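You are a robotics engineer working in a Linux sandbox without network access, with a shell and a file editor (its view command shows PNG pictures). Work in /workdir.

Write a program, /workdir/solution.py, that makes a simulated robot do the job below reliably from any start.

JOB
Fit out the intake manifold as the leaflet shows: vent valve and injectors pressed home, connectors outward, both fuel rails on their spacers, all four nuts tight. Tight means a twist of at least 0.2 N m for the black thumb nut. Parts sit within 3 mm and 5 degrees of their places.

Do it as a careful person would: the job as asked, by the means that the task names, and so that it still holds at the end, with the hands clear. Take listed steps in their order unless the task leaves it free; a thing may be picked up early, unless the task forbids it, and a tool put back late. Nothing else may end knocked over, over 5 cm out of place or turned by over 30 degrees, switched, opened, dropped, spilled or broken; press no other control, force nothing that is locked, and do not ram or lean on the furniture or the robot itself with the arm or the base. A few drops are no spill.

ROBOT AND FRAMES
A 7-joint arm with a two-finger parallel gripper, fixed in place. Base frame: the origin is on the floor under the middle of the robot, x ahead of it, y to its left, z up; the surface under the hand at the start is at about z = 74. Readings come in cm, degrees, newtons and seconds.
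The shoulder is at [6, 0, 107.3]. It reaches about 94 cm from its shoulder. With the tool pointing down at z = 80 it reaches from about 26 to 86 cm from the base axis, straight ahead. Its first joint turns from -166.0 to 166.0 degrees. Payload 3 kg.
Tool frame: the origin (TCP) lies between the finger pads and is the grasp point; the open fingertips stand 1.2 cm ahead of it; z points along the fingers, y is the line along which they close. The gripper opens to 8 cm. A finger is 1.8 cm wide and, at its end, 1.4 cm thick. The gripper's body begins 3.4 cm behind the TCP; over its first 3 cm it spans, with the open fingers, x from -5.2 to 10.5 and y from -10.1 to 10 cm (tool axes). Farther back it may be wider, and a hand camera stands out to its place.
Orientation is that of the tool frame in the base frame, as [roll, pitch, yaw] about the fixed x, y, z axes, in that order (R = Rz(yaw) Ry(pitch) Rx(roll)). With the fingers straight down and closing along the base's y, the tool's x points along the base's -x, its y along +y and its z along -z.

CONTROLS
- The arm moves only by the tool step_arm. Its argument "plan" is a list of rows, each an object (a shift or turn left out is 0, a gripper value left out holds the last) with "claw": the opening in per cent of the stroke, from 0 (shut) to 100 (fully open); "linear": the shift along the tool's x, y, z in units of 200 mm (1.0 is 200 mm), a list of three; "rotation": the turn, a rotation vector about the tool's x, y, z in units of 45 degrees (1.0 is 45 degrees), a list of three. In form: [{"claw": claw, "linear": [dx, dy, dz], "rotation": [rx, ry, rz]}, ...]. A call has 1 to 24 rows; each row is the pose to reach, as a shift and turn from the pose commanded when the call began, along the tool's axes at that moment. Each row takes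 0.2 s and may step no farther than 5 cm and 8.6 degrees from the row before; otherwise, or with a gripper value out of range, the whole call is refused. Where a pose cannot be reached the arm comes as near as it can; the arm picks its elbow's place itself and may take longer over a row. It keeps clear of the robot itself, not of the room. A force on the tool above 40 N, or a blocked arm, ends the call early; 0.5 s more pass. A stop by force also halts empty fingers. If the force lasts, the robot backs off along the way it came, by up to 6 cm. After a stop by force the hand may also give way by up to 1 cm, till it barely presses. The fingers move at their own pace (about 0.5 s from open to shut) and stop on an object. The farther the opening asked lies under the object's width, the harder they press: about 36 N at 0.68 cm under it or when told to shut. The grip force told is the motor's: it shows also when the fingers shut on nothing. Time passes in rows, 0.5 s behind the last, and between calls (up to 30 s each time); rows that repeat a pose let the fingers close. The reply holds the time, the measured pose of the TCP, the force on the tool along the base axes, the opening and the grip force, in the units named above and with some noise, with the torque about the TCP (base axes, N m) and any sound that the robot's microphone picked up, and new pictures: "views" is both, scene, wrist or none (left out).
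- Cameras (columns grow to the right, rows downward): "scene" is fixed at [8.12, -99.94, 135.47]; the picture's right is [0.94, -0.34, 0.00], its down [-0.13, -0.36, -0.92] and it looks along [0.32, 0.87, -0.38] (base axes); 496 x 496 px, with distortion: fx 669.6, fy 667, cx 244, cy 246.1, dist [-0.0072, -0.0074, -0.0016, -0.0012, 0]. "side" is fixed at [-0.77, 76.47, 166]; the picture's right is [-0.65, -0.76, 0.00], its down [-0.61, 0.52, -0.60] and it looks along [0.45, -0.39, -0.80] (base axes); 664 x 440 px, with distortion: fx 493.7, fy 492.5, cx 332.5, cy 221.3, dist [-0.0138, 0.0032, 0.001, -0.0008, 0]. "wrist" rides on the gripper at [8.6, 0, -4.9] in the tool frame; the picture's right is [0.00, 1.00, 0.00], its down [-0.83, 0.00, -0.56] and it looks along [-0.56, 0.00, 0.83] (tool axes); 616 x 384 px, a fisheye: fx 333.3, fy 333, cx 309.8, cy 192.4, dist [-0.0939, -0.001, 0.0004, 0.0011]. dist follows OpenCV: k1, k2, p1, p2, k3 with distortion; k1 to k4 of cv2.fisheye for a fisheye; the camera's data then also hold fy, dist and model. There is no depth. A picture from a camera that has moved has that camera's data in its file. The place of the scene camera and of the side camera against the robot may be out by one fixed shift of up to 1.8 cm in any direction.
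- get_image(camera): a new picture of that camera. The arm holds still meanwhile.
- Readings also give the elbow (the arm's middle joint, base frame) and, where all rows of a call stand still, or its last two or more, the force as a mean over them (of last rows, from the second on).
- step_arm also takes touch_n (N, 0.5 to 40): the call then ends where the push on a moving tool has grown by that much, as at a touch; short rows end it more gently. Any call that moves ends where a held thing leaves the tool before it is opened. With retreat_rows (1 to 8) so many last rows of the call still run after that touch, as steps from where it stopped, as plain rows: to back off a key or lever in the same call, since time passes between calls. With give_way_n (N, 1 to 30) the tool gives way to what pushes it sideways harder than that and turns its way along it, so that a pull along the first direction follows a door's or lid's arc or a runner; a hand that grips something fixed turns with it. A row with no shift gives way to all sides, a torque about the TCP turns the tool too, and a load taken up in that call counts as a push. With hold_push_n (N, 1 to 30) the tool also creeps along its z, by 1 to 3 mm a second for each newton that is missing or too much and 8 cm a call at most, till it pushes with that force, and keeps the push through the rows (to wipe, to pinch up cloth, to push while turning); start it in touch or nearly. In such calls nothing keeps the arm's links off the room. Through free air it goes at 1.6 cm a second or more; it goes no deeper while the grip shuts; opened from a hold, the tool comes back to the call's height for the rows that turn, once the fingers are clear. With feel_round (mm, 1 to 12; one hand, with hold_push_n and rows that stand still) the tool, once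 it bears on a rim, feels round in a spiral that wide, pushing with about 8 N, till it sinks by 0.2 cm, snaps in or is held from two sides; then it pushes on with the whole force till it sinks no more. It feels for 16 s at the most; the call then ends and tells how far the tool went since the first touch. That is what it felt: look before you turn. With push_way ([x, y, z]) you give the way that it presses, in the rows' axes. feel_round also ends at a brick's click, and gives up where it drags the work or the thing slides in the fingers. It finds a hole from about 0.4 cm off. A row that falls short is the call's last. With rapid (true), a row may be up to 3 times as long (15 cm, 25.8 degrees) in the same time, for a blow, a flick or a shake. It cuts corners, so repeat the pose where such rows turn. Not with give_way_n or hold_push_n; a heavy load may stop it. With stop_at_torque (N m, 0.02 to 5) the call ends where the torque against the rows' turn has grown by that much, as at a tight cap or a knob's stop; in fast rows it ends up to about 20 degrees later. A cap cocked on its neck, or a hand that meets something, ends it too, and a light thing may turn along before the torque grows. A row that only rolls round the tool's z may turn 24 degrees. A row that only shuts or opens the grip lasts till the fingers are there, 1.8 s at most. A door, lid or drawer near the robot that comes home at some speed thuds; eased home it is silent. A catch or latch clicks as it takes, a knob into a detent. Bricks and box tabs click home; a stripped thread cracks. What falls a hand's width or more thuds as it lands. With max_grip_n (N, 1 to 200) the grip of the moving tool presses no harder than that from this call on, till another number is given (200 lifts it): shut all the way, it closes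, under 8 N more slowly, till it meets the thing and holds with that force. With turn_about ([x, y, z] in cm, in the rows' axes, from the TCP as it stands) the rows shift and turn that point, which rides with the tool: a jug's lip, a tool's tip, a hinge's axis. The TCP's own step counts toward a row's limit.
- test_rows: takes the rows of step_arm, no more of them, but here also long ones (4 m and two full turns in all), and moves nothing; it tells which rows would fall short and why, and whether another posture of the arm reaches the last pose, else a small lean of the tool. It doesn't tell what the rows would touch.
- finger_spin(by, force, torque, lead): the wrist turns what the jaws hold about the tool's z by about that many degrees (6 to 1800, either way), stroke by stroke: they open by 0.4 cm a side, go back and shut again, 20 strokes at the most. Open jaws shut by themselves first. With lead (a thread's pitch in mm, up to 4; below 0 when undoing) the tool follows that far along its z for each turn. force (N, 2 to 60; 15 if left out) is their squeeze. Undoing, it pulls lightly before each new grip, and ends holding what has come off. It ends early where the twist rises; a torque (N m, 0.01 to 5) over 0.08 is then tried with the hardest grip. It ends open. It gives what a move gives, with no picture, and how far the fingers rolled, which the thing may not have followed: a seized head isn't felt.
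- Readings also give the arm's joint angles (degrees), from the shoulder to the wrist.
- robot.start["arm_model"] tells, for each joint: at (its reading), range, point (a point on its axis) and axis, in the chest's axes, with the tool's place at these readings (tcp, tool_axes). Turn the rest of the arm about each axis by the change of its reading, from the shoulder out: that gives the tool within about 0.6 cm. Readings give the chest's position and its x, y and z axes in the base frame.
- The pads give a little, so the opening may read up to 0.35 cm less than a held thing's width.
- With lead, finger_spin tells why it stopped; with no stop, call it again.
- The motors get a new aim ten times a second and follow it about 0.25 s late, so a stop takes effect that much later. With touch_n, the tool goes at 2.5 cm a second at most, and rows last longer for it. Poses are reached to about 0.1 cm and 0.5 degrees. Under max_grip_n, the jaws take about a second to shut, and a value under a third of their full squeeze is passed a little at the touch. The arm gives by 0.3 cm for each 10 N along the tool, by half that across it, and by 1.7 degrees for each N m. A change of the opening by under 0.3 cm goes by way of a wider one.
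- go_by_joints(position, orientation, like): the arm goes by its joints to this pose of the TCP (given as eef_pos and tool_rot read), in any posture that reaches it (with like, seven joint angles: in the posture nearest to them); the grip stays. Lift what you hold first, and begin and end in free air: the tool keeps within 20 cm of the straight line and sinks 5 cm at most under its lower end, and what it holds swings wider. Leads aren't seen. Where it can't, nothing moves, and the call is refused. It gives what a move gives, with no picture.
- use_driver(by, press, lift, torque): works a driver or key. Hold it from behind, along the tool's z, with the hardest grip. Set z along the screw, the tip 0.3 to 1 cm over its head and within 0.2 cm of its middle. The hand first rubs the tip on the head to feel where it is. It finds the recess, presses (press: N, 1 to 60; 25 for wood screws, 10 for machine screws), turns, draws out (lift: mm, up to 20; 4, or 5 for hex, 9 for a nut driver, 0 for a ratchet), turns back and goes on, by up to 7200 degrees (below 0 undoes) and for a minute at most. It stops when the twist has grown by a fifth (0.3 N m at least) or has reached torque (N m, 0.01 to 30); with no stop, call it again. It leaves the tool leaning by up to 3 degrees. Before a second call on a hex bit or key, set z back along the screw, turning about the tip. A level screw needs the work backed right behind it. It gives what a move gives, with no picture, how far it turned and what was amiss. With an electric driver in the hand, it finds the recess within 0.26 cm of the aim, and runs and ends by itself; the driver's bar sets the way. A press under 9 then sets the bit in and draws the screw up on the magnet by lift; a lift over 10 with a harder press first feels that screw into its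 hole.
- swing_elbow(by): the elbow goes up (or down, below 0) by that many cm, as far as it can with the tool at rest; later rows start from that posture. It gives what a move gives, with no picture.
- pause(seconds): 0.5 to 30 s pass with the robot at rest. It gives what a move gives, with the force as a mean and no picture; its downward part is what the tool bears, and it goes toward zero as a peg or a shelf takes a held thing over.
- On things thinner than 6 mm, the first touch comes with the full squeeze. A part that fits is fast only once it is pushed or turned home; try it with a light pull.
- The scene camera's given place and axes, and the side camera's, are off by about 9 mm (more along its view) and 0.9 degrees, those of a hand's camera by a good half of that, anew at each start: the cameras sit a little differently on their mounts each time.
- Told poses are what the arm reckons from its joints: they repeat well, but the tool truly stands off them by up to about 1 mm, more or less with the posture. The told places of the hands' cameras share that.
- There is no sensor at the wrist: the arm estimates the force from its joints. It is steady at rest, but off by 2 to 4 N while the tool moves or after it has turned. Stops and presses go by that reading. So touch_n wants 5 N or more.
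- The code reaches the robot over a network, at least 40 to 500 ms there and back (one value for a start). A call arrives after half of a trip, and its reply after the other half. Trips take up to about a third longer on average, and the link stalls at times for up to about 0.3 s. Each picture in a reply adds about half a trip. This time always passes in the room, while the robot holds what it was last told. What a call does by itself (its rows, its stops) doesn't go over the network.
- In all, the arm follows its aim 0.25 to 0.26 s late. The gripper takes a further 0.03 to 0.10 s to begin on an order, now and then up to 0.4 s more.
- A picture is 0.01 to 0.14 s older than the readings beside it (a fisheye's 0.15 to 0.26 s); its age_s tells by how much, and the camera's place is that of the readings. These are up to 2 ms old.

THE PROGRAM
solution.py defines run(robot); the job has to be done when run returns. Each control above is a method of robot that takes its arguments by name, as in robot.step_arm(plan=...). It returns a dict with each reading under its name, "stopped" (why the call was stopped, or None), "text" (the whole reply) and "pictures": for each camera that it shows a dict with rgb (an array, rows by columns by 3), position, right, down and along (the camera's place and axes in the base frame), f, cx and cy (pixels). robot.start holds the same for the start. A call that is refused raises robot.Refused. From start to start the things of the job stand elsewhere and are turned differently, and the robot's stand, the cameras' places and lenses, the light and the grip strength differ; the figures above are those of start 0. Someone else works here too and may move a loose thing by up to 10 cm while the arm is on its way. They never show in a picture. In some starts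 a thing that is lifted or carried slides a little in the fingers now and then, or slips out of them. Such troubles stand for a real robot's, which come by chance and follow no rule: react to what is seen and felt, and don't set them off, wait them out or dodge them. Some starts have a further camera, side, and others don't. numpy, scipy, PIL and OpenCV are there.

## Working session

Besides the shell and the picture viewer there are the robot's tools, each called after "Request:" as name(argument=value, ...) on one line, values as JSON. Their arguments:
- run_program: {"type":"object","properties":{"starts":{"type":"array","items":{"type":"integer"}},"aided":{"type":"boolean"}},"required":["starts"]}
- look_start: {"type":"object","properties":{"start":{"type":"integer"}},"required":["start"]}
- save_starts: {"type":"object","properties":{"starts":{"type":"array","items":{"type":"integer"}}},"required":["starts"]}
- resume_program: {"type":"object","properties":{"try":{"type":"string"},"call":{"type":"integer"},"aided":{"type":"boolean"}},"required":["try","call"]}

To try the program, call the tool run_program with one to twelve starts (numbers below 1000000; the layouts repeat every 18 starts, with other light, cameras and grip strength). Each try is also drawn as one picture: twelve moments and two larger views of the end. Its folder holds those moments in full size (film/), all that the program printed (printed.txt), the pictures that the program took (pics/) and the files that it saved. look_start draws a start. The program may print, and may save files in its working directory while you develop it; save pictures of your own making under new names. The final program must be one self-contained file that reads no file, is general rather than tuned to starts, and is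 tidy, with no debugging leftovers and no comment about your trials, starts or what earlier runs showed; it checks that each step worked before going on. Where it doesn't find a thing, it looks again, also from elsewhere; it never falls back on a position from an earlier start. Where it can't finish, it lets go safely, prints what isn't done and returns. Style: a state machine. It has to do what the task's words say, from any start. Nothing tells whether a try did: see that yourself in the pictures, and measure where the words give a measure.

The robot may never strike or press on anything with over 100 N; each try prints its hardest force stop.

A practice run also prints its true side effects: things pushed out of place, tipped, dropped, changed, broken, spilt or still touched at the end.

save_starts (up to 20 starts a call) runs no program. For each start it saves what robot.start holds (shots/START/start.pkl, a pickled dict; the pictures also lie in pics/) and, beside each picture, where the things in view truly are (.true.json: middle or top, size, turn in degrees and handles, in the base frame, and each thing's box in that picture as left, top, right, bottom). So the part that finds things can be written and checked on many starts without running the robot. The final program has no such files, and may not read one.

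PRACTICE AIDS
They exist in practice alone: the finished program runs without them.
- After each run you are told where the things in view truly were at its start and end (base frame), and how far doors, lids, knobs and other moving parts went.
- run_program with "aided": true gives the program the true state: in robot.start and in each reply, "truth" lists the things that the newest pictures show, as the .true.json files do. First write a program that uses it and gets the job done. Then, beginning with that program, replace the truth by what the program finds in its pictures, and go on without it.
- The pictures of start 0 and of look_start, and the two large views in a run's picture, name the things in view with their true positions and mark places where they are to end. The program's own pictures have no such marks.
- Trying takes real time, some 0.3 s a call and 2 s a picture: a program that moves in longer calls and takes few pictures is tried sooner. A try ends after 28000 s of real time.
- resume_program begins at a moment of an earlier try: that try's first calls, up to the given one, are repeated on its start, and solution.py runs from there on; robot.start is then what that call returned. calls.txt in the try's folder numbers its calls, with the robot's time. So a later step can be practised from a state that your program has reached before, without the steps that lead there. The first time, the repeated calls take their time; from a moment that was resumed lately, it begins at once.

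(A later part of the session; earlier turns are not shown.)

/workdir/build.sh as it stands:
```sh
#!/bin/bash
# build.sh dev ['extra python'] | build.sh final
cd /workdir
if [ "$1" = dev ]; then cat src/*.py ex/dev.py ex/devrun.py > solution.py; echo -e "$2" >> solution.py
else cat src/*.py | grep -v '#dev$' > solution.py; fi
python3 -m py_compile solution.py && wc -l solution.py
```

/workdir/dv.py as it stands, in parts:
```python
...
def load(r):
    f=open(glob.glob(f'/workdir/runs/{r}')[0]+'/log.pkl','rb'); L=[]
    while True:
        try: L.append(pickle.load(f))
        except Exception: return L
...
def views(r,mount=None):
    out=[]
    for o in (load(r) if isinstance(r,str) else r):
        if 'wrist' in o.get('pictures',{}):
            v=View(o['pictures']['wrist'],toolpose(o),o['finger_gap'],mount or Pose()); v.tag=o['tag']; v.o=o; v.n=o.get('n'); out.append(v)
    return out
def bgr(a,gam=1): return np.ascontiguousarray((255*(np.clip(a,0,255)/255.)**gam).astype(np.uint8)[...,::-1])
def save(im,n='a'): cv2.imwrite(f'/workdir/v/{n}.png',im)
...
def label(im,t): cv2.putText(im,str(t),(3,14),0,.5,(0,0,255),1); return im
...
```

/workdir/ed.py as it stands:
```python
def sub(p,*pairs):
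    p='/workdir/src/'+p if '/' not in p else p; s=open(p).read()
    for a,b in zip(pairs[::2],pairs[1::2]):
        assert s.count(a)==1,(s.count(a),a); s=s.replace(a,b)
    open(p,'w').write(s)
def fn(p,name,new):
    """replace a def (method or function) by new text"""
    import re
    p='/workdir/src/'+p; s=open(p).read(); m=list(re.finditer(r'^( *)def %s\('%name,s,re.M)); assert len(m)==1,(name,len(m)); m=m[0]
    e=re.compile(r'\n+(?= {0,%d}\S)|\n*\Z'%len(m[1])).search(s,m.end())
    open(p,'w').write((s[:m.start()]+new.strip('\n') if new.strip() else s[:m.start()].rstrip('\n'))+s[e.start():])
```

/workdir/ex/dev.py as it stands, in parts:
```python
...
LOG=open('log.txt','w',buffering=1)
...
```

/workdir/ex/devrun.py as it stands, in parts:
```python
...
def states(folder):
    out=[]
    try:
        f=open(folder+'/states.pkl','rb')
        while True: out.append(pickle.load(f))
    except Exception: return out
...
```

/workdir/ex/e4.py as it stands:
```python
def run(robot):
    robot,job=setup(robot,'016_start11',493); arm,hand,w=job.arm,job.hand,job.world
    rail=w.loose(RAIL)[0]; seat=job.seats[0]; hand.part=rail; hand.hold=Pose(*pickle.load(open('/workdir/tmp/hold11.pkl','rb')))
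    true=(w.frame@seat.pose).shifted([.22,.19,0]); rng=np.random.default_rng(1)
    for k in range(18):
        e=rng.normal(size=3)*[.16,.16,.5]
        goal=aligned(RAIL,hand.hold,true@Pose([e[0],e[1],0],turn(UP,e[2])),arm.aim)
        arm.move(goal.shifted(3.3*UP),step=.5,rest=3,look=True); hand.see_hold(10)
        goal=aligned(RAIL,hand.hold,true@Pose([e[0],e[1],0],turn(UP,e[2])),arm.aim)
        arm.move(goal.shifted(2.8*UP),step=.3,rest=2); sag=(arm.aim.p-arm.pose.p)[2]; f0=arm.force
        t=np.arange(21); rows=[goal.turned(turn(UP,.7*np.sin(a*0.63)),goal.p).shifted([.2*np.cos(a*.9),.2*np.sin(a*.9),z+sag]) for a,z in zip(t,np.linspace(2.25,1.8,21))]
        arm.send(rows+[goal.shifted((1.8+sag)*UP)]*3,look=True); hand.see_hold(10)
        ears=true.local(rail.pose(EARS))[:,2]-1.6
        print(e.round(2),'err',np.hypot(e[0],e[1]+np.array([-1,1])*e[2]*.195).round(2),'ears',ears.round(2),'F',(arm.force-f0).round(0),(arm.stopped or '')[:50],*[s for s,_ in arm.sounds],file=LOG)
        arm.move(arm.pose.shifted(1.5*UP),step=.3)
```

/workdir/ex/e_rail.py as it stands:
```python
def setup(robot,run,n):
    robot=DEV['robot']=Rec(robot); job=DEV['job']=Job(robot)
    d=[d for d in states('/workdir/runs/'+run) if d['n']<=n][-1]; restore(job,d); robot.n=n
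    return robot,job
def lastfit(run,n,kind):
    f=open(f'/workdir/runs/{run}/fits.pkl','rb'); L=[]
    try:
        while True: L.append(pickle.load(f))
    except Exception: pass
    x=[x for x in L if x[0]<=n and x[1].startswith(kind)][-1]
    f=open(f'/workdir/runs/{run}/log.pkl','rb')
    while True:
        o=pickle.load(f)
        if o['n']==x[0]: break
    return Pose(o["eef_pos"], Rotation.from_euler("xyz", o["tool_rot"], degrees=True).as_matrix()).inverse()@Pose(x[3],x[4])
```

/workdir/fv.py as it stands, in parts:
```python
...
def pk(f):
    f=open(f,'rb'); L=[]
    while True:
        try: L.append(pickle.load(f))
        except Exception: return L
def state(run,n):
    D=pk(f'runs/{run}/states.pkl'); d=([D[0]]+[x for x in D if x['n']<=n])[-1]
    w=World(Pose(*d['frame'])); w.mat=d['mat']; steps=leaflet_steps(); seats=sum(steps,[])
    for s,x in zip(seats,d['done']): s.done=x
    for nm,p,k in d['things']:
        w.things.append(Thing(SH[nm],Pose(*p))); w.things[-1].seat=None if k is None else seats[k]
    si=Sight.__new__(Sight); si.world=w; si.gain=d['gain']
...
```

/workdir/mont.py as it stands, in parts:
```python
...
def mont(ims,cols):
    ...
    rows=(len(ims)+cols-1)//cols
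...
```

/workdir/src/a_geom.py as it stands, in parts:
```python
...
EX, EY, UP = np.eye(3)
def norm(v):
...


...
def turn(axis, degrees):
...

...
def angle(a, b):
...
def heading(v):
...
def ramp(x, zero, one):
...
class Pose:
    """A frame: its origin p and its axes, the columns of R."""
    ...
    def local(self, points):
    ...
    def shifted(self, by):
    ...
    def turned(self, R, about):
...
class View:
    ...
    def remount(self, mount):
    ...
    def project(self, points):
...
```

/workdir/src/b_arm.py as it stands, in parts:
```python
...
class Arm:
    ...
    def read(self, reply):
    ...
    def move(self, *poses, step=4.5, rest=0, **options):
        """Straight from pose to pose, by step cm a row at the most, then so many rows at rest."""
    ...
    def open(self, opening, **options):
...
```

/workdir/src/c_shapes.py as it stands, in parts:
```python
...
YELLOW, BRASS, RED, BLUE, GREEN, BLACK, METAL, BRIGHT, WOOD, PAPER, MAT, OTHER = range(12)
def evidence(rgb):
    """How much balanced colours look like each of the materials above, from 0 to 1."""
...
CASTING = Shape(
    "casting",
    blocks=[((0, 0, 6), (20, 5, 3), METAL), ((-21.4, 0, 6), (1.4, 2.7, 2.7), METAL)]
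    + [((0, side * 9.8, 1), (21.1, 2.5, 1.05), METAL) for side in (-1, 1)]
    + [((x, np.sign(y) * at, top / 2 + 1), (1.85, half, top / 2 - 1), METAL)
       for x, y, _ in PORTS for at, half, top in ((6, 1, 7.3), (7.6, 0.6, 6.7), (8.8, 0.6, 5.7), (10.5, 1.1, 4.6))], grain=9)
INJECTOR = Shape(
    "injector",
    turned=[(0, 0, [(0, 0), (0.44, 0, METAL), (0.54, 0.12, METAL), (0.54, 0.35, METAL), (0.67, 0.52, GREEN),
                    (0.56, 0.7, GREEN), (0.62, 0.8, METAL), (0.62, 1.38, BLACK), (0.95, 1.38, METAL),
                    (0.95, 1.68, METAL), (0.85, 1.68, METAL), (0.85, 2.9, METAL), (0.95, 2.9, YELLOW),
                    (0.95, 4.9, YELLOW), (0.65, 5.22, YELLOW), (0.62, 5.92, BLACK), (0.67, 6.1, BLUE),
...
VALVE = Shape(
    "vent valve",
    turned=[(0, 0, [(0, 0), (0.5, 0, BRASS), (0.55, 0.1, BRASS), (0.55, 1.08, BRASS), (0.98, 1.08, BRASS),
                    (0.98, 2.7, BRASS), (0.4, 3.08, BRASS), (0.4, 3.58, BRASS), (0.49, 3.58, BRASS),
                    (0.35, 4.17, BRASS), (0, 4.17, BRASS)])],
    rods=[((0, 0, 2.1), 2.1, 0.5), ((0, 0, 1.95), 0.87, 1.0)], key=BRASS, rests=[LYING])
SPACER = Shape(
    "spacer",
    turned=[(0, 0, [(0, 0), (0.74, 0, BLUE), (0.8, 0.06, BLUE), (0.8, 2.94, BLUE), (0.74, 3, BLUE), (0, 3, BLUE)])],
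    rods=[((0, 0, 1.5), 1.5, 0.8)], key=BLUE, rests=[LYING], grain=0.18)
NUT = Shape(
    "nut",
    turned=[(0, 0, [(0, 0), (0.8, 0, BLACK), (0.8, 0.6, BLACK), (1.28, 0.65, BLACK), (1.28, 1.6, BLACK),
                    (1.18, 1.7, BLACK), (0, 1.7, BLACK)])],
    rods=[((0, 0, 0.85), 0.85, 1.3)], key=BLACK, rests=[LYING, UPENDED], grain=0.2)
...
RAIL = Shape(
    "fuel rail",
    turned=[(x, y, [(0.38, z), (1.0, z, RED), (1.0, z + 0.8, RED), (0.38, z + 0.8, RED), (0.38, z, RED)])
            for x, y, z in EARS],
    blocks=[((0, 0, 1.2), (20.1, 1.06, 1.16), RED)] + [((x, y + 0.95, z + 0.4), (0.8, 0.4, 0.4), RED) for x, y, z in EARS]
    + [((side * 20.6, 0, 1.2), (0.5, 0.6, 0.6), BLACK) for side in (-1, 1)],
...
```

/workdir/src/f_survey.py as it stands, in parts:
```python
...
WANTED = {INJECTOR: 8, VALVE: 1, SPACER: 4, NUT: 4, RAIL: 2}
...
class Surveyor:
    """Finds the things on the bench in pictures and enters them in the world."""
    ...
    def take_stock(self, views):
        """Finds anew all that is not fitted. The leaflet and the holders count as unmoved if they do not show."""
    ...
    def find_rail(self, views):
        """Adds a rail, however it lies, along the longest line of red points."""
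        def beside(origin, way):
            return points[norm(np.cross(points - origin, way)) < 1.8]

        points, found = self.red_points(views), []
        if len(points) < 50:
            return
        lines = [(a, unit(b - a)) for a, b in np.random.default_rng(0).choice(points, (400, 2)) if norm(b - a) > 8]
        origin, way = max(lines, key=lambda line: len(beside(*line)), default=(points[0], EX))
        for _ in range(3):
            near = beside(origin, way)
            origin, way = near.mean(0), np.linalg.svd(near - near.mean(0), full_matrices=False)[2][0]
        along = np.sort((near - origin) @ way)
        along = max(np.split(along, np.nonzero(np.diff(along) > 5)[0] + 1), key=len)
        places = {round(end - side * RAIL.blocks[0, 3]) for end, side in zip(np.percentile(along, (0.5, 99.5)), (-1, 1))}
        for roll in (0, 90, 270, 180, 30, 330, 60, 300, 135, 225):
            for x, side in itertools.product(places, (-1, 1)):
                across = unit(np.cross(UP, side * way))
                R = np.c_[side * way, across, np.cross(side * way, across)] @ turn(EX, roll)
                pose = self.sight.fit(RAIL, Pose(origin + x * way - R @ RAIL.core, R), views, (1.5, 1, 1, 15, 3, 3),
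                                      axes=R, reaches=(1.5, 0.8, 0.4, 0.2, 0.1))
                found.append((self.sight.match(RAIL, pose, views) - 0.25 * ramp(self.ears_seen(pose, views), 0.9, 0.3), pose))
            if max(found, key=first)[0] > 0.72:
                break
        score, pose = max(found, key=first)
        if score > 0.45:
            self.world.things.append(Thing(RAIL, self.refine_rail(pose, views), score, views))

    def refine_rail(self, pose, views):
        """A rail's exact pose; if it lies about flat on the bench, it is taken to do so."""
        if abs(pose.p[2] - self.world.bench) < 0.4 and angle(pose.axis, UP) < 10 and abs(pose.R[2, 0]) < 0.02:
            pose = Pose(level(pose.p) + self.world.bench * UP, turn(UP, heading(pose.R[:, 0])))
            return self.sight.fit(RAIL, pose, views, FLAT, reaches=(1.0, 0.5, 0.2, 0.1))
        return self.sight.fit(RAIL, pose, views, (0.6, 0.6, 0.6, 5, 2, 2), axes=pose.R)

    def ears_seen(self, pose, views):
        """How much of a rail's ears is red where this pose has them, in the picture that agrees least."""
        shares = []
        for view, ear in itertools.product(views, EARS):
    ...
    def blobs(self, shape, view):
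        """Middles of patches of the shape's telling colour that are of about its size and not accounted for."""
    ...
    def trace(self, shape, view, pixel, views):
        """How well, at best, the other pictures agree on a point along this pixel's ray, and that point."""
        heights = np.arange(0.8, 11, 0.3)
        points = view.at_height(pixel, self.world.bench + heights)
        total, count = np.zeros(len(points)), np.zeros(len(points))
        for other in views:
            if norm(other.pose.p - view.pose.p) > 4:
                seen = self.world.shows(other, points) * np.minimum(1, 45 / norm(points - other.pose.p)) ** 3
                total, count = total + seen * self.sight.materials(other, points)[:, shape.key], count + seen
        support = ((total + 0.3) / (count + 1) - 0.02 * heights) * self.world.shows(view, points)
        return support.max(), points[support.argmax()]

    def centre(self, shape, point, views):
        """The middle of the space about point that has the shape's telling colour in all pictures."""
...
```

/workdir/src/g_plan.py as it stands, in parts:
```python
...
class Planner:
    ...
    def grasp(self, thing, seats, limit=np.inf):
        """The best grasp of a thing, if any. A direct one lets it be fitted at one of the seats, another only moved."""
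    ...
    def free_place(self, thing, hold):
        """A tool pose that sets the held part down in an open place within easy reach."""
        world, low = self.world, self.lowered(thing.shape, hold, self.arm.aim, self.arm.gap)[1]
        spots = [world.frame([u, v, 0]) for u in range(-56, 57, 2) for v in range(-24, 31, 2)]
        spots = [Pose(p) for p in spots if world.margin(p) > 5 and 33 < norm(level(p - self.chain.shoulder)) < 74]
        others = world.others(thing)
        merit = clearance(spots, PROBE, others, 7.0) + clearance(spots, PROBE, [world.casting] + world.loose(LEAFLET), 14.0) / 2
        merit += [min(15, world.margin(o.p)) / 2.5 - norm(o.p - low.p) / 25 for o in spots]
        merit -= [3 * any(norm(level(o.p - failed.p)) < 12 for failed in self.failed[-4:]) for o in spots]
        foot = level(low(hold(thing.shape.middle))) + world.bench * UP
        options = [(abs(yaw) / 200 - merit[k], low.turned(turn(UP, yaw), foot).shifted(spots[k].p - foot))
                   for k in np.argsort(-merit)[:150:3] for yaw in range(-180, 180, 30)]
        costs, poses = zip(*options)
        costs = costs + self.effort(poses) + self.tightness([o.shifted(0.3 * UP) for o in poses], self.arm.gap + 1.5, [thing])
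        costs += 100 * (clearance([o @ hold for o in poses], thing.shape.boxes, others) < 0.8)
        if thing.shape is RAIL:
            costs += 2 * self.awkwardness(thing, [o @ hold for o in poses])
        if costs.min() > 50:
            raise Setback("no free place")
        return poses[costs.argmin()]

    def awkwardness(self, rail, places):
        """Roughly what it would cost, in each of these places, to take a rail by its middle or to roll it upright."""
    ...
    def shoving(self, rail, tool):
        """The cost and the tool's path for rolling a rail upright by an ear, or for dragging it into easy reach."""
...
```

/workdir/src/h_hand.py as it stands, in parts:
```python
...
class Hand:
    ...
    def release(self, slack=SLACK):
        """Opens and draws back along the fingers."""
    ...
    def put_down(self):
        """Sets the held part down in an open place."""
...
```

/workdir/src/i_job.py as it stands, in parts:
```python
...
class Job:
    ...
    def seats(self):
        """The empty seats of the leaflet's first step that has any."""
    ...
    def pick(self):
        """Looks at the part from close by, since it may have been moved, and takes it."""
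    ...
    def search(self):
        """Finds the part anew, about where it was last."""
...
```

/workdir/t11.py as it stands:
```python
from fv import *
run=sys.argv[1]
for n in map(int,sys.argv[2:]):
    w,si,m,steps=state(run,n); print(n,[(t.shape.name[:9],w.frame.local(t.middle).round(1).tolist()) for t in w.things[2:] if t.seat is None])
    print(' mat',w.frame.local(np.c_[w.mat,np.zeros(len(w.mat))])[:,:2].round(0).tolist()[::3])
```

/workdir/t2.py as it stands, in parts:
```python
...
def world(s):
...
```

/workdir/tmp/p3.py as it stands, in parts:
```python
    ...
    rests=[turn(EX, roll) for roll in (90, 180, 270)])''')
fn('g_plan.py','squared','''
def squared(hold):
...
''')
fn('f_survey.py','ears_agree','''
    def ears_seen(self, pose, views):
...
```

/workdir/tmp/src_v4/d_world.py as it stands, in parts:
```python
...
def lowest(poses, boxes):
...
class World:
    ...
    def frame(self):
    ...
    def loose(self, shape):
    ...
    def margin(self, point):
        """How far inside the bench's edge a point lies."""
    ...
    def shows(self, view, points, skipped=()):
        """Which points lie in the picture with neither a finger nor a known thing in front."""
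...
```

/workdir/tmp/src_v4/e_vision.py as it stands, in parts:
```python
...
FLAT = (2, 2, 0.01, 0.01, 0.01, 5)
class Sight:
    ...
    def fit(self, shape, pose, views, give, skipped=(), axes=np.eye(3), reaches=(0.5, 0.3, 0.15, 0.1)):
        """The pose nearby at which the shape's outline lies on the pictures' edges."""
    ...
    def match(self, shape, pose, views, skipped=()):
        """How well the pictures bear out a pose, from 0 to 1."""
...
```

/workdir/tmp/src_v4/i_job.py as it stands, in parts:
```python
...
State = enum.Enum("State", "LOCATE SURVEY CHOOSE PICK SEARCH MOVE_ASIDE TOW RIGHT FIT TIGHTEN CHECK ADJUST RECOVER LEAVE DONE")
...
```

```bash
cd /workdir && cat > ex/e8.py <<'EOF'
def run(robot):
    robot,job=setup(robot,'016_start11',493); arm,hand,w,pl=job.arm,job.hand,job.world,job.planner
    rail=min(w.loose(RAIL),key=lambda t:norm(t.middle-arm.pose.p)); hand.part=rail; hand.hold=Pose(*pickle.load(open('/workdir/tmp/hold11.pkl','rb')))
    try:
        aw=pl.awkwardness; pl.awkwardness=lambda r,P:aw(r,[o@Pose(R=turn(EX,-90)) for o in P])
        hand.put_down(); pl.awkwardness=aw
        for k in range(2):
            w.things.remove(rail); hand.search(RAIL,rail.middle); rail=w.things[-1]; p0=rail.pose
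            print('FOUND',rail.shape.name,rail.score,np.degrees(np.arctan2(p0.R[2,1],p0.R[2,2])),file=LOG)
            rail.pose=p0.turned(turn(p0.R[:,0],-90),p0([0,1.06,2.4*k]))
            g=pl.grasp(rail,[]); c,path=pl.shoving(rail,g.pose); print('plan',g.cost,len(path),file=LOG); rail.pose=p0
            hand.pick(rail,g._replace(pose=path[-1].shifted(-0.7*UP)))
            arm.move(*path[::-1],step=.51,rest=2,touch_n=15); hand.release()
        job.thing=rail; job.locate=lambda:State.SEARCH; job.inspected=True
        ch=job.choose; job.choose=lambda:State.LEAVE if job.seats[0].shape is NUT or job.tries[State.PICK]>5 or job.tries[State.SURVEY]>0 else ch()
        job.run()
    except Exception: print(traceback.format_exc(),file=LOG); print(traceback.format_exc()[-600:])
EOF
./build.sh dev "$(cat ex/e_rail.py ex/e8.py)"; python3 t11.py 016_start11 493
```

```text
2291 solution.py
493 [('leaflet', [-0.0, 34.6, 13.0]), ('injector ', [-31.5, -2.0, 0.9]), ('peg board', [30.6, -2.0, 0.4]), ('valve blo', [40.9, -2.0, 0.9]), ('pegs', [30.6, -2.0, 1.4]), ('nut', [39.7, 4.6, 0.8]), ('nut', [44.0, 11.3, 0.8]), ('nut', [32.5, 27.3, 0.9]), ('nut', [-14.5, -6.8, 1.2]), ('fuel rail', [-26.1, 21.1, 3.5])]
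 mat [[32.0, -21.0], [58.0, 44.0], [30.0, 46.0], [-59.0, 0.0], [-21.0, -22.0]]
```

Request:
resume_program(try="016_start11", call=493, aided=true)

```text
start 11: the program ran to its end; ended at 1425 s after 24 calls; force stops 0; side effects: none; picture: runs/023_start11/film.png
truly, at the start (base frame, cm): rail spacer middle [39.6, -36.1, 75.5], turned -109.0 degrees; rail spacer middle [36.7, -13.1, 75.5], turned 47.0 degrees; rail spacer middle [19.3, -25.8, 75.5], turned 23.0 degrees; rail spacer middle [29.8, -38.0, 76.3], turned -115.0 degrees; fuel rail middle [86.5, -16.2, 75.2], turned 48.0 degrees; fuel rail middle [48.1, -51.8, 75.2], turned -134.0 degrees; fuel injector middle [84.3, 16.0, 74.9], turned -77.0 degrees; fuel injector middle [61.9, 15.8, 74.9], turned 13.0 degrees; fuel injector middle [88.5, 6.9, 74.9], turned -67.0 degrees; fuel injector middle [65.5, -0.3, 77.3], turned -69.0 degrees; fuel injector middle [59.6, 8.3, 75.5], turned 162.0 degrees; fuel injector middle [49.6, -1.0, 74.9], turned 175.0 degrees; fuel injector middle [81.2, -8.2, 74.9], turned -52.0 degrees; fuel injector middle [76.6, 21.5, 74.9], turned 39.0 degrees; black thumb nut middle [29.8, -58.2, 74.8], turned 67.0 degrees; black thumb nut middle [10.1, -44.0, 74.8], turned -132.0 degrees
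truly, at the end (base frame, cm): rail spacer middle [39.5, -21.5, 84.5], turned -92.0 degrees; rail spacer middle [50.7, -32.5, 84.5], turned -78.0 degrees; rail spacer middle [66.5, -16.7, 84.5], turned 62.0 degrees; rail spacer middle [55.4, -5.6, 84.5], turned -69.0 degrees; fuel rail middle [10.2, -46.0, 76.2], turned -104.0 degrees; fuel rail middle [59.4, -25.5, 85.6], turned 45.0 degrees; fuel injector middle [56.9, -30.8, 82.3], turned 46.0 degrees; fuel injector middle [48.9, -38.8, 82.3], turned 42.0 degrees; fuel injector middle [49.2, -7.3, 82.3], turned -137.0 degrees; fuel injector middle [64.8, -22.9, 82.3], turned 44.0 degrees; fuel injector middle [41.3, -15.3, 82.3], turned -134.0 degrees; fuel injector middle [57.1, 0.6, 82.3], turned -137.0 degrees; fuel injector middle [72.7, -15.0, 82.3], turned 45.0 degrees; fuel injector middle [33.4, -23.1, 82.3], turned -137.0 degrees; black thumb nut middle [29.8, -58.2, 74.8], turned 67.0 degrees; black thumb nut middle [8.1, -43.4, 74.8], turned -138.0 degrees
Traceback (most recent call last):
  File "solution.py", line 2286, in run
    hand.pick(rail,g._replace(pose=path[-1].shifted(-0.7*UP)))
    ~~~~~~~~~^^^^^^^^^^^^^^^^^^^^^^^^^^^^^^^^^^^^^^^^^^^^^^^^^
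  File "solution.py", line 1729, in pick
    raise Setback(f"the fingers did not get hold of the {thing.shape.name}")
<run_path>.Setback: the fingers did not get hold of the fuel rail
```

```bash
cd /workdir; python3 ls.py 023_start11 0:9999 v | cut -c1-180; python3 - <<'EOF'
from fv import *
V=views('023_start11'); save(mont([label(bgr(v.rgb,.8),v.n) for v in V[-4:]],2))
EOF
```

```text
  #494 24 p=[27.43 -37.56 91.64] F=[-1.8 -3.4 -3.3] gap=2.18/39
  #495 12 p=[11.46 -43.98 79.6] F=[-1.9 -2.6 -3.9] gap=2.18/39
  #496 10 {touch_n: 9} p=[11.46 -44.01 78.29] F=[-.8 .3 -2.0] gap=2.18/39 row 6: TOUCH aske
  #497 1 p=[11.49 -44.05 78.29] F=[.1 -1.0 -1.3] gap=3.70/0
  #498 4 p=[11.23 -44.8 83.72] F=[-.5 .3 -.3] gap=3.70/0
  #499 go_by_joints p=[16.53 -43.77 107.23] F=[.2 .2 -.8] gap=3.70/0
  #500 5P p=[16.59 -43.86 107.32] F=[-.6 .6 -1.2] gap=7.99/0
  #501 14P p=[9.94 -29.63 102.85] F=[-.1 -.2 .5] gap=7.99/0
  #502 10P p=[12.77 -50.53 107.39] F=[-.5 .1 -.6] gap=7.99/0
  #503 14P p=[7.43 -45.14 107.31] F=[-.1 .6 -1.5] gap=7.99/0
FOUND fuel rail .7701230858413672 .0001720195787614769
plan 8.353417408833852 17
  #504 12 p=[17.92 -59.28 79.94] F=[1.4 3.0 .0] gap=3.37/0
  #505 15 {touch_n: 7} p=[12.08 -57.88 76.43] F=[-.4 -2.1 -1.8] gap=3.37/0
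  #506 1 {max_grip_n: 200} p=[12.09 -57.87 76.43] F=[-.4 -1.7 -1.9] gap=1.95/39
  #507 20 {touch_n: 15} p=[6.65 -56.57 78.41] F=[.1 -2.1 -.7] gap=1.98/39
  #508 1 p=[6.65 -56.57 78.42] F=[.4 -1.4 1.8] gap=2.87/0
  #509 4 p=[4.82 -56.04 83.59] F=[-.4 -.8 2.0] gap=2.87/0
  #510 go_by_joints p=[14.53 -43.73 107.3] F=[-1.6 -2.4 2.4] gap=2.87/0
  #511 5P p=[14.52 -43.79 107.29] F=[-1.8 -1.7 3.0] gap=7.99/0
  #512 11P p=[16.96 -30.76 102.88] F=[-.7 -1.3 2.8] gap=7.99/0
  #513 11P p=[10.46 -50.27 107.28] F=[.0 -.5 .6] gap=7.99/0
  #514 14P p=[5.3 -44.6 107.2] F=[-.4 .1 2.2] gap=7.99/0
FOUND fuel rail .7502612172242807 94.75695822224604
plan 8.214729613388087 3
  #515 15 p=[8.27 -63.53 82.08] F=[.0 -1.5 3.2] gap=3.80/0
  #516 15 {touch_n: 7} p=[8.24 -63.54 77.44] F=[-.9 .6 1.0] gap=3.80/0 row 11: TOUCH ask
  #517 3 p=[8.13 -63.51 82.2] F=[-1.6 .6 -2.4] gap=3.80/0
Traceback (most recent call last):
 File "solution.py", line 2286, in run
 hand.pick(rail,g._replace(pose=path[-1].shifted(-.7*UP)))
 ~~~~~~~~~^^^^^^^^^^^^^^^^^^^^^^^^^^^^^^^^^^^^^^^^^^^^^^^^^
 File "solution.py", line 1729, in pick
 raise Setback(f"the fingers did not get hold of the {thing.shape.name}")
<run_path>.Setback: the fingers did not get hold of the fuel rail
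```

View /workdir/v/a.png

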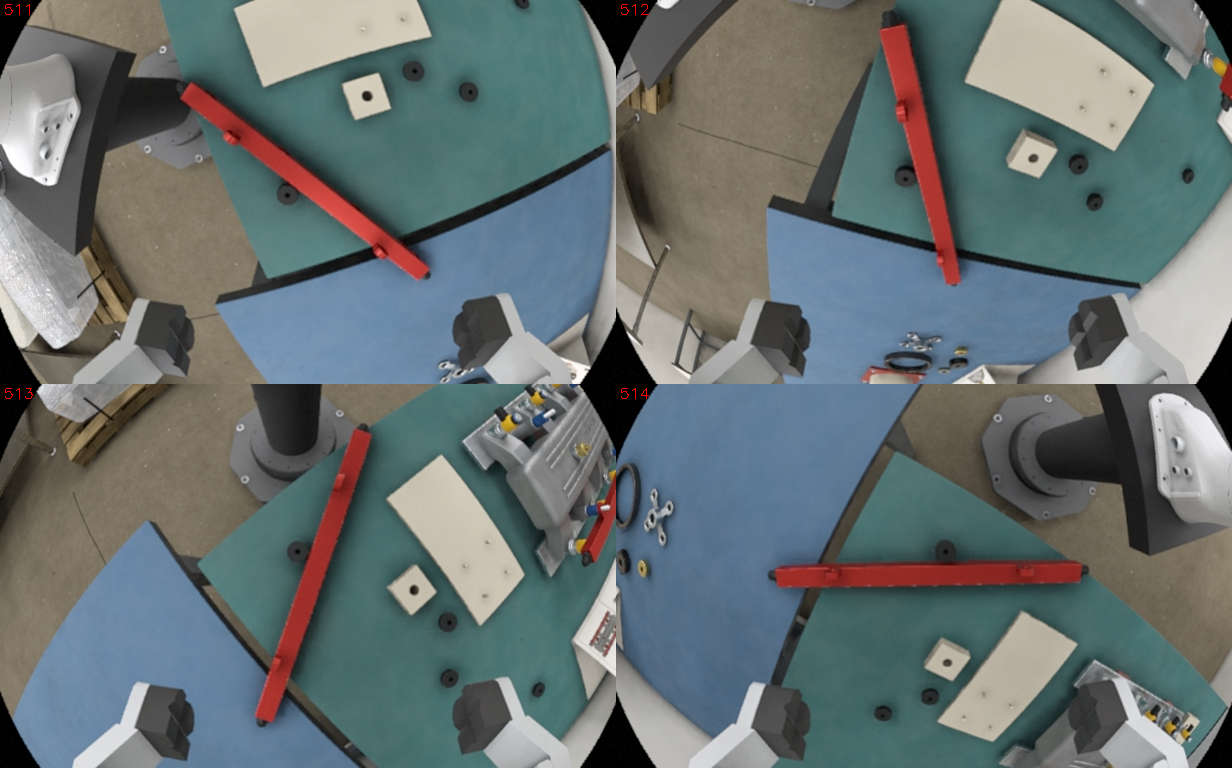

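```bash
cd /workdir && python3 - <<'EOF'
from ed import *
sub('g_plan.py','''            costs += 2 * self.awkwardness(thing, [o @ hold for o in poses])
''','''            overhang = [max(0, 2 - min(map(world.margin, o(hold(RAIL.blocks[-2:, :3]))))) for o in poses]
            costs += 2 * (self.awkwardness(thing, [o @ hold for o in poses]) + overhang)
''')
EOF
cat > tmp/q5.py <<'EOF'
from fv import *
w,si,m,steps=state('016_start11',493)
w.things.remove(w.loose(RAIL)[0]); su=Surveyor(si)
V=views('023_start11',m)[-4:]
om=si.match
def mm(shape,pose,vs,sk=()):
    r=om(shape,pose,vs,sk); print('%.2f ears %.2f roll %.0f low %.1f'%(r,su.ears_seen(pose,vs),np.degrees(np.arctan2(pose.R[2,1],pose.R[2,2])),lowest([pose],RAIL.boxes)[0]-w.bench),pose(RAIL.core),round(heading(pose.R[:,0]))); return r-.1
si.match=mm
su.find_rail(V)
EOF
python3 tmp/q5.py | sort -r | head -14; cat t10.py
```

```text
0.79 ears 1.00 roll -83 low 0.2 [ 10.21 -45.61  75.56] 76
0.76 ears 1.00 roll 96 low -2.1 [ 10.16 -46.04  75.51] 76
0.76 ears 1.00 roll -86 low 0.1 [ 10.24 -45.68  75.44] 76
0.75 ears 1.00 roll 94 low -2.2 [ 10.04 -46.67  75.45] 76
0.75 ears 1.00 roll 94 low -2.2 [ 10.04 -46.66  75.44] 76
0.74 ears 0.00 roll 86 low -2.1 [ 10.   -46.64  75.44] -104
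0.73 ears 0.00 roll 81 low -1.9 [  9.92 -46.67  75.58] -104
0.72 ears 0.00 roll -94 low 0.1 [ 10.04 -46.66  75.43] -104
0.68 ears 0.00 roll -7 low 0.1 [ 10.02 -46.51  75.6 ] -104
0.66 ears 0.00 roll 7 low 0.2 [ 10.   -46.53  75.64] 76
0.66 ears 0.00 roll 7 low 0.2 [  9.99 -46.56  75.65] 76
0.66 ears 0.00 roll 174 low -0.1 [  9.98 -46.6   75.62] -104
0.65 ears 0.00 roll -173 low 0.1 [ 10.01 -46.56  75.54] 76
0.63 ears 0.00 roll -9 low -0.1 [ 10.04 -46.58  75.48] -104
from fv import *
import time
# offline re-survey of a run's first pictures
for run in sys.argv[1:]:
    w,si,m,_=state(run,0); D=pk(f'runs/{run}/states.pkl')[0]; V=[v for v in views(run) if v.n<=D['n']]
    for v in V: v.remount(m)
    t0=time.time(); Surveyor(si).take_stock(V)
    print(run,'%.0fs'%(time.time()-t0),[(t.shape.name[:9],w.frame.local(t.pose.p).round()[:2].tolist(),round(float(t.score),2)) for t in w.things if t.shape in(RACK,BOARD,BLOCK)],[Surveyor(si).lacking(s) for s in WANTED])
```

```bash
cd /workdir && python3 - <<'EOF'
from ed import *
sub('f_survey.py','''                found.append((self.sight.match(RAIL, pose, views) - 0.25 * ramp(self.ears_seen(pose, views), 0.9, 0.3), pose))
''','''                doubt = max(ramp(self.ears_seen(pose, views), 0.9, 0.3), lowest([pose], RAIL.boxes)[0] < self.world.bench - 0.8)
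                found.append((self.sight.match(RAIL, pose, views) - 0.25 * doubt - 0.05 * max(0, pose.R[2, 1]), pose))
''','for roll in (0, 90, 270, 180, 30, 330, 60, 300, 135, 225):','for roll in (0, 270, 180, 30, 330, 60, 300, 90, 135, 225):')
fn('f_survey.py','refine_rail','''
    def refine_rail(self, pose, views):
        """A rail's exact pose; if it lies about flat on the bench, it is taken to do so."""
        for R in turn(UP, heading(pose.R[:, 0])) @ RAIL.rests:
            flat = Pose(pose(RAIL.core) - R @ RAIL.core, R)
            height = lowest([flat], RAIL.boxes)[0] - self.world.bench
            if abs(height) < 0.6 and angle(pose.axis, flat.axis) < 12 and abs(pose.R[2, 0]) < 0.015:
                return self.sight.fit(RAIL, flat.shifted(-height * UP), views, FLAT, reaches=(1.0, 0.5, 0.2, 0.1))
        return self.sight.fit(RAIL, pose, views, (0.6, 0.6, 0.6, 5, 2, 2), axes=pose.R, reaches=(1.0, 0.5, 0.2, 0.1))
''')
EOF
cat > tmp/q6.py <<'EOF'
from fv import *
import json
for run in sys.argv[1:]:
    w,si,m,_=state(run,0); D=pk(f'runs/{run}/states.pkl')[0]; V=[v for v in views(run) if v.n<=D['n']]
    for v in V: v.remount(m)
    su=Surveyor(si); oi=su.identify; log=[]
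    def idf(shape,p,vs):
        r=oi(shape,p,vs); log.append((shape.name,round(float(r[0]),2),w.frame.local(r[1](shape.middle)).round(1).tolist())); return r
    su.identify=idf; su.take_stock(V)
    print(run)
    for sh in (INJECTOR,VALVE,SPACER,NUT):
        l=sorted([x[1:] for x in log if x[0]==sh.name and x[1]>.4],reverse=True); k=WANTED[sh]
        print('  ',sh.name,[x[0] for x in l[:k-1]],l[k-1:k+3])
EOF
python3 tmp/q6.py 016_start11
```

```text
016_start11
   injector [0.71, 0.7, 0.66, 0.63, 0.61, 0.59, 0.56] [(0.5, [-22.3, -3.6, 3.2])]
   vent valve [] [(0.92, [30.6, 13.1, 2.1])]
   spacer [0.93, 0.93, 0.9] [(0.77, [29.8, -3.0, 2.2])]
   nut [0.87, 0.86, 0.82] [(0.77, [32.5, 27.3, 0.8]), (0.53, [58.2, -23.0, 0.9]), (0.5, [14.5, 5.0, 0.9]), (0.48, [-15.2, 8.4, 5.4])]
```

```bash
cd /workdir && cat > tmp/q7.py <<'EOF'
from fv import *
last=None
for d in pk('runs/016_start11/states.pkl'):
    F=Pose(*d['frame']); n=[F.local(p[0]).round().tolist() for nm,p,k in d['things'] if nm=='nut']
    if n!=last: print(d['n'],d['state'],n); last=n
EOF
python3 tmp/q7.py | head; python3 ls.py 016_start11 | head -8 | cut -c1-250
```

```text
15 CHOOSE [[40.0, 5.0, -0.0], [44.0, 11.0, -0.0], [32.0, 27.0, 0.0], [-15.0, -8.0, 1.0]]
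 LOCATE SURVEY
15 val .85[30.5 13.1 2.1] t0 c0.0 p0 >c0.0 H.90/1 felt [. -. -.14] snap C.91 [-.03 .03 -.01] [-.2 -.1 -.]
38 inj .67[-22.1 -4.5 3.3] t1 c9.9 p0 MOVE_ASIDE SEARCH
52 inj .79[-24. -14.8 1.4] t58 c2.5 p19r-8 H.72/-2 >c0.8 H.76/2 H.75/3 [.03 -.04 -.08] snap C.74 [.04 -.07 -.16] [-.5 . 4.] y-131.0/49 ADJUST C.74 [.04 -.09 -.15] [-.6 .1 .6] y-134.0/46
94 inj .69[-30.9 -18.3 .9] t89 c2.3 p0r1 H.75/-19 >c0.9 H.75/-19 felt [.02 .04 -.03] snap C.75 [-.01 .04 -.14] [. -.3 -3.] y42.0/-138 ADJUST C.75 [-.05 .03 -.12] [.1 .1 -1.6] y42.0/-137
133 inj .71[-43.6 6.7 .6] t91 c2.7 p-19 H.73/-13 >c1.0 H.80/-13 [.03 .06 -.17] snap C.71 [.09 -.11 -.13] [-1.1 -.3 -1.6] y-137.0/43
159 inj .00[-45.3 -12. .9] t90 .19/1[-48.5 -10.8 3.3] t0 SEARCH
163 inj .69[-47. -2.6 .9] t90 c3.1 p9 H.83/15 >c0.7 H.81/15 [.1 .12 -.19] snap C.75 [-.04 .02 -.16] [-.3 -.2 1.3] y46.0/-134
```

```bash
cd /workdir && cat > tmp/q8.py <<'EOF'
from fv import *
run='016_start11'
w,si,m,_=state(run,0); D=pk(f'runs/{run}/states.pkl')[0]; V=[v for v in views(run) if v.n<=D['n']]
for v in V: v.remount(m)
p=np.array([10.1,-44,74.8]); print(w.frame.local(p),w.margin(p)); su=Surveyor(si)
for v in V:
    px=v.project(p); print(v.n,px.round(),w.shows(v,p[None]),norm(v.pose.p-p).round(),[ (b.tolist(),su.trace(NUT,v,b,V)) for b in su.blobs(NUT,v) if norm(b-px)<15])
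EOF
python3 tmp/q8.py
```

```text
[ 47.97 -12.75   0.66] 8.44831876133766
0 [328. -32.] [False] 42.0 []
1 [287. 150.] [ True] 47.0 [([287, 151], (np.float64(0.7824590250760705), array([ 10.16, -44.12,  74.94])))]
2 [93. 23.] [ True] 64.0 []
3 [131. 326.] [False] 70.0 []
5 [496. -92.] [False] 54.0 []
6 [556. 278.] [ True] 66.0 []
8 [ 12. 106.] [False] 58.0 []
9 [ 72. -30.] [False] 67.0 []
10 [  96. -131.] [False] 81.0 []
11 [  79. -155.] [False] 76.0 []
12 [ 85. -72.] [False] 60.0 []
13 [127. -41.] [False] 46.0 []
14 [205. 166.] [ True] 37.0 [([204, 166], (np.float64(0.7760055973256944), array([ 10.08, -44.05,  74.94])))]
15 [ 73. 148.] [ True] 48.0 [([71, 148], (np.float64(0.7871910847496869), array([  9.95, -44.2 ,  74.94])))]
```

```bash
cd /workdir && cat > tmp/q8.py <<'EOF'
from fv import *
run='016_start11'
w,si,m,_=state(run,0); D=pk(f'runs/{run}/states.pkl')[0]; V=[v for v in views(run) if v.n<=D['n']]
for v in V: v.remount(m)
for VV in (V,V[2:]):
    su=Surveyor(si); oi=su.identify
    def idf(shape,p,vs):
        r=oi(shape,p,vs)
        if shape is NUT: print(round(float(r[0]),2),w.frame.local(r[1](shape.middle)).round(1).tolist(),[v.n for v in vs],end='; ')
        return r
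    su.identify=idf; su.take_stock(VV); print('\n',[w.frame.local(t.pose.p).round() for t in w.loose(NUT)],w.margin([10.1,-44]))
ims=[]
for v in V[-3:]: ims.append(bgr(v.rgb*si.gain)); ims.append(cv2.cvtColor(np.uint8(255*evidence(v.smooth*si.gain)[...,MAT]),cv2.COLOR_GRAY2BGR))
save(mont(ims,2))
EOF
python3 tmp/q8.py
```

```text
0.87 [39.7, 4.6, 0.8] [13, 14, 0, 15]; 0.82 [44.0, 11.3, 0.8] [13, 14, 0, 12]; 0.77 [32.5, 27.3, 0.8] [13, 12, 14, 6]; 0.42 [-15.2, 9.5, 2.9] [11, 12, 6, 3]; 0.48 [-15.4, 8.3, 5.4] [11, 12, 6, 3]; 0.32 [-2.8, 5.9, 1.6] [12, 6, 5, 13]; 0.34 [-10.5, 8.1, 2.9] [12, 6, 3, 5]; 0.48 [-15.2, 8.4, 5.4] [11, 12, 6, 3]; 0.43 [-5.6, 9.4, 5.4] [12, 6, 5, 3]; 0.39 [-7.8, -9.1, 2.9] [8, 9, 3, 15]; 0.86 [47.9, -12.7, 0.8] [14, 1, 15, 2]; 0.53 [58.2, -23.0, 0.9] [14, 1, 15, 6]; 0.33 [8.0, -5.7, 5.6] [15, 14, 0, 1]; 0.42 [-14.4, -7.0, 1.3] [3, 9, 2, 0]; 0.3 [7.7, -5.9, 5.7] [8, 15, 2, 14]; 0.5 [14.5, 5.0, 0.9] [12, 5, 13, 6]; 0.27 [-3.4, -5.8, 5.7] [8, 15, 2, 14]; 0.22 [-1.6, 6.2, 3.8] [12, 6, 5, 13]; 0.41 [13.0, -5.5, 7.7] [15, 8, 14, 9]; 0.33 [11.7, -5.7, 8.4] [15, 5, 9, 6]; 0.34 [-1.4, -4.6, 5.1] [8, 9, 3, 15]; 0.48 [-15.3, 8.3, 5.4] [11, 12, 3, 6]; 0.36 [14.1, 4.6, 7.5] [12, 5, 13, 6]; 0.4 [15.4, 9.8, 2.9] [12, 13, 5, 6]; 0.43 [15.2, 8.8, 2.9] [13, 12, 5, 6]; 
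 [array([40.,  5., -0.]), array([ 48., -13.,  -0.]), array([44., 11., -0.]), array([32., 27., -0.])] 8.411665042779099
0.87 [39.7, 4.6, 0.8] [13, 14, 15, 12]; 0.81 [44.0, 11.3, 0.8] [13, 14, 12, 15]; 0.42 [-15.2, 9.5, 2.9] [11, 12, 6, 3]; 0.48 [-15.4, 8.3, 5.4] [11, 12, 6, 3]; 0.76 [32.5, 27.3, 0.9] [13, 12, 14, 6]; 0.32 [-2.8, 5.9, 1.6] [12, 6, 5, 13]; 0.34 [-10.5, 8.1, 2.9] [12, 6, 3, 5]; 0.48 [-15.2, 8.4, 5.4] [11, 12, 6, 3]; 0.43 [-5.6, 9.4, 5.4] [12, 6, 5, 3]; 0.39 [-7.8, -9.1, 2.9] [8, 9, 3, 15]; 0.22 [-1.6, 6.2, 3.8] [12, 6, 5, 13]; 0.42 [14.7, 8.9, 5.5] [13, 12, 5, 6]; 0.47 [-14.5, -6.8, 1.2] [3, 9, 2]; 0.48 [-15.3, 8.3, 5.4] [11, 12, 3, 6]; 0.4 [15.4, 9.8, 2.9] [12, 13, 5, 6]; 0.4 [15.5, 9.8, 2.9] [12, 13, 5, 6]; 0.27 [-3.4, -5.8, 5.7] [8, 15, 2, 14]; 0.4 [-13.4, -6.4, 8.1] [3, 9, 8, 2]; 0.38 [12.6, -6.0, 8.4] [9, 3, 14, 2]; 0.49 [-16.9, -10.1, 5.0] [10, 9, 8, 6]; 0.45 [-14.0, -6.2, 7.1] [3, 9, 8, 2]; 0.59 [-16.9, -10.0, 5.0] [10, 9, 8, 6]; 0.44 [12.3, -5.9, 8.5] [15, 9, 3, 14]; 0.3 [7.7, -5.9, 5.7] [8, 15, 2, 14]; 0.36 [14.1, 4.6, 7.5] [12, 5, 13, 6]; 
 [array([40.,  5., -0.]), array([44., 11., -0.]), array([32., 27.,  0.]), array([-15.,  -8.,   1.])] 8.44831876133766
```

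View /workdir/v/a.png

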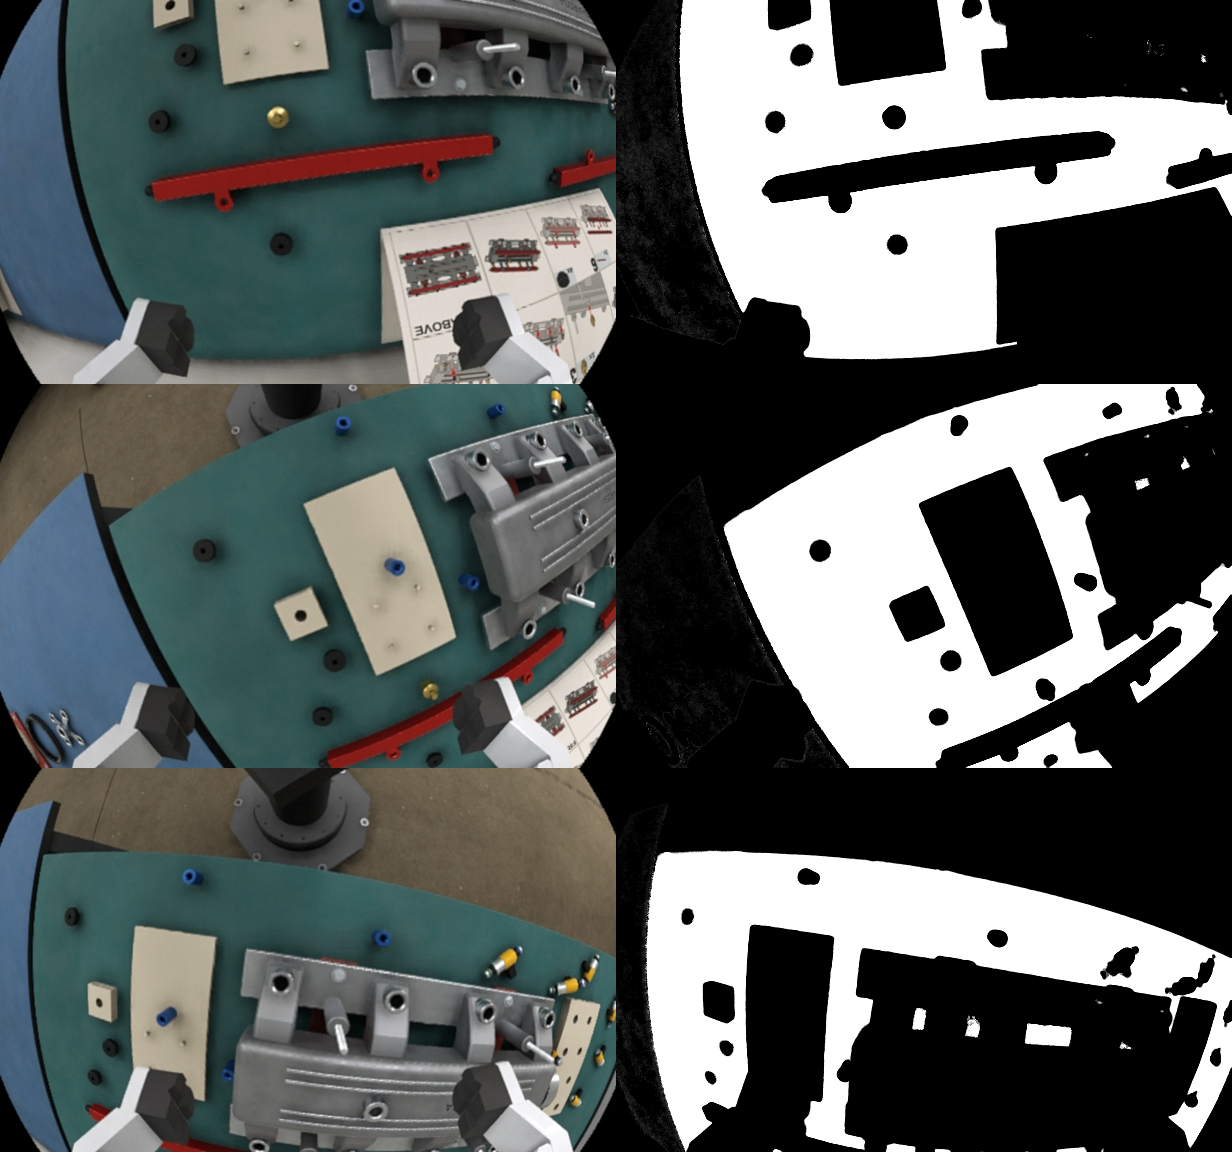

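```bash
cd /workdir && python3 - <<'EOF'
from ed import *
sub('f_survey.py','''        support = ((total + 0.3) / (count + 1) - 0.02 * heights) * self.world.shows(view, points)
''','''        support = ((total + 0.3) / (count + 1) - 0.02 * heights) * self.world.shows(view, points)
        if shape.key == BLACK:  # the manifold has many dark hollows
            support /= 1 + np.all(abs(self.world.frame.local(points[support.argmax()]))[:2] < CASTING.points.max(0)[:2])
''')
EOF
python3 tmp/q8.py | grep array; python3 - <<'EOF'
s=open('/workdir/ex/e8.py').read()
s=s.replace("    try:\n","    w.loose(NUT)[3].pose=w.frame@Pose([48,-12.7,0])\n    try:\n",1)
open('/workdir/ex/e8.py','w').write(s)
EOF
./build.sh dev "$(cat ex/e_rail.py ex/e8.py)"
```

```text
 [array([40.,  5., -0.]), array([ 48., -13.,  -0.]), array([44., 11., -0.]), array([32., 27., -0.])] 8.411665042779099
 [array([40.,  5., -0.]), array([ 48., -13.,  -0.]), array([44., 11., -0.]), array([32., 27.,  0.])] 8.44831876133766
2298 solution.py
```

Request:
resume_program(try="016_start11", call=493, aided=true)

```text
start 11: the program ran to its end; ended at 1669 s after 86 calls; force stops 1, the hardest at 40 N; side effects: none; picture: runs/024_start11/film.png
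truly, at the start (base frame, cm): rail spacer middle [39.6, -36.1, 75.5], turned -109.0 degrees; rail spacer middle [36.7, -13.1, 75.5], turned 47.0 degrees; rail spacer middle [19.3, -25.8, 75.5], turned 23.0 degrees; rail spacer middle [29.8, -38.0, 76.3], turned -115.0 degrees; fuel rail middle [86.5, -16.2, 75.2], turned 48.0 degrees; fuel rail middle [48.1, -51.8, 75.2], turned -134.0 degrees; fuel injector middle [84.3, 16.0, 74.9], turned -77.0 degrees; fuel injector middle [61.9, 15.8, 74.9], turned 13.0 degrees; fuel injector middle [88.5, 6.9, 74.9], turned -67.0 degrees; fuel injector middle [65.5, -0.3, 77.3], turned -69.0 degrees; fuel injector middle [59.6, 8.3, 75.5], turned 162.0 degrees; fuel injector middle [49.6, -1.0, 74.9], turned 175.0 degrees; fuel injector middle [81.2, -8.2, 74.9], turned -52.0 degrees; fuel injector middle [76.6, 21.5, 74.9], turned 39.0 degrees; black thumb nut middle [29.8, -58.2, 74.8], turned 67.0 degrees; black thumb nut middle [10.1, -44.0, 74.8], turned -132.0 degrees
truly, at the end (base frame, cm): rail spacer middle [39.5, -21.5, 84.5], turned -92.0 degrees; rail spacer middle [50.7, -32.5, 84.5], turned -78.0 degrees; rail spacer middle [66.5, -16.7, 84.5], turned 62.0 degrees; rail spacer middle [55.4, -5.6, 84.5], turned -69.0 degrees; fuel rail middle [46.6, -12.7, 85.6], turned -135.0 degrees; fuel rail middle [59.4, -25.5, 85.6], turned 45.0 degrees; fuel injector middle [56.9, -30.8, 82.3], turned 46.0 degrees; fuel injector middle [48.9, -38.8, 82.3], turned 42.0 degrees; fuel injector middle [49.2, -7.3, 82.3], turned -137.0 degrees; fuel injector middle [64.8, -22.9, 82.3], turned 44.0 degrees; fuel injector middle [41.3, -15.3, 82.3], turned -134.0 degrees; fuel injector middle [57.1, 0.6, 82.3], turned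 -137.0 degrees; fuel injector middle [72.7, -15.0, 82.3], turned 45.0 degrees; fuel injector middle [33.4, -23.1, 82.3], turned -137.0 degrees; black thumb nut middle [29.8, -58.2, 74.8], turned 67.0 degrees; black thumb nut middle [10.1, -44.0, 74.8], turned -132.0 degrees
Not done: 4 x nut
```

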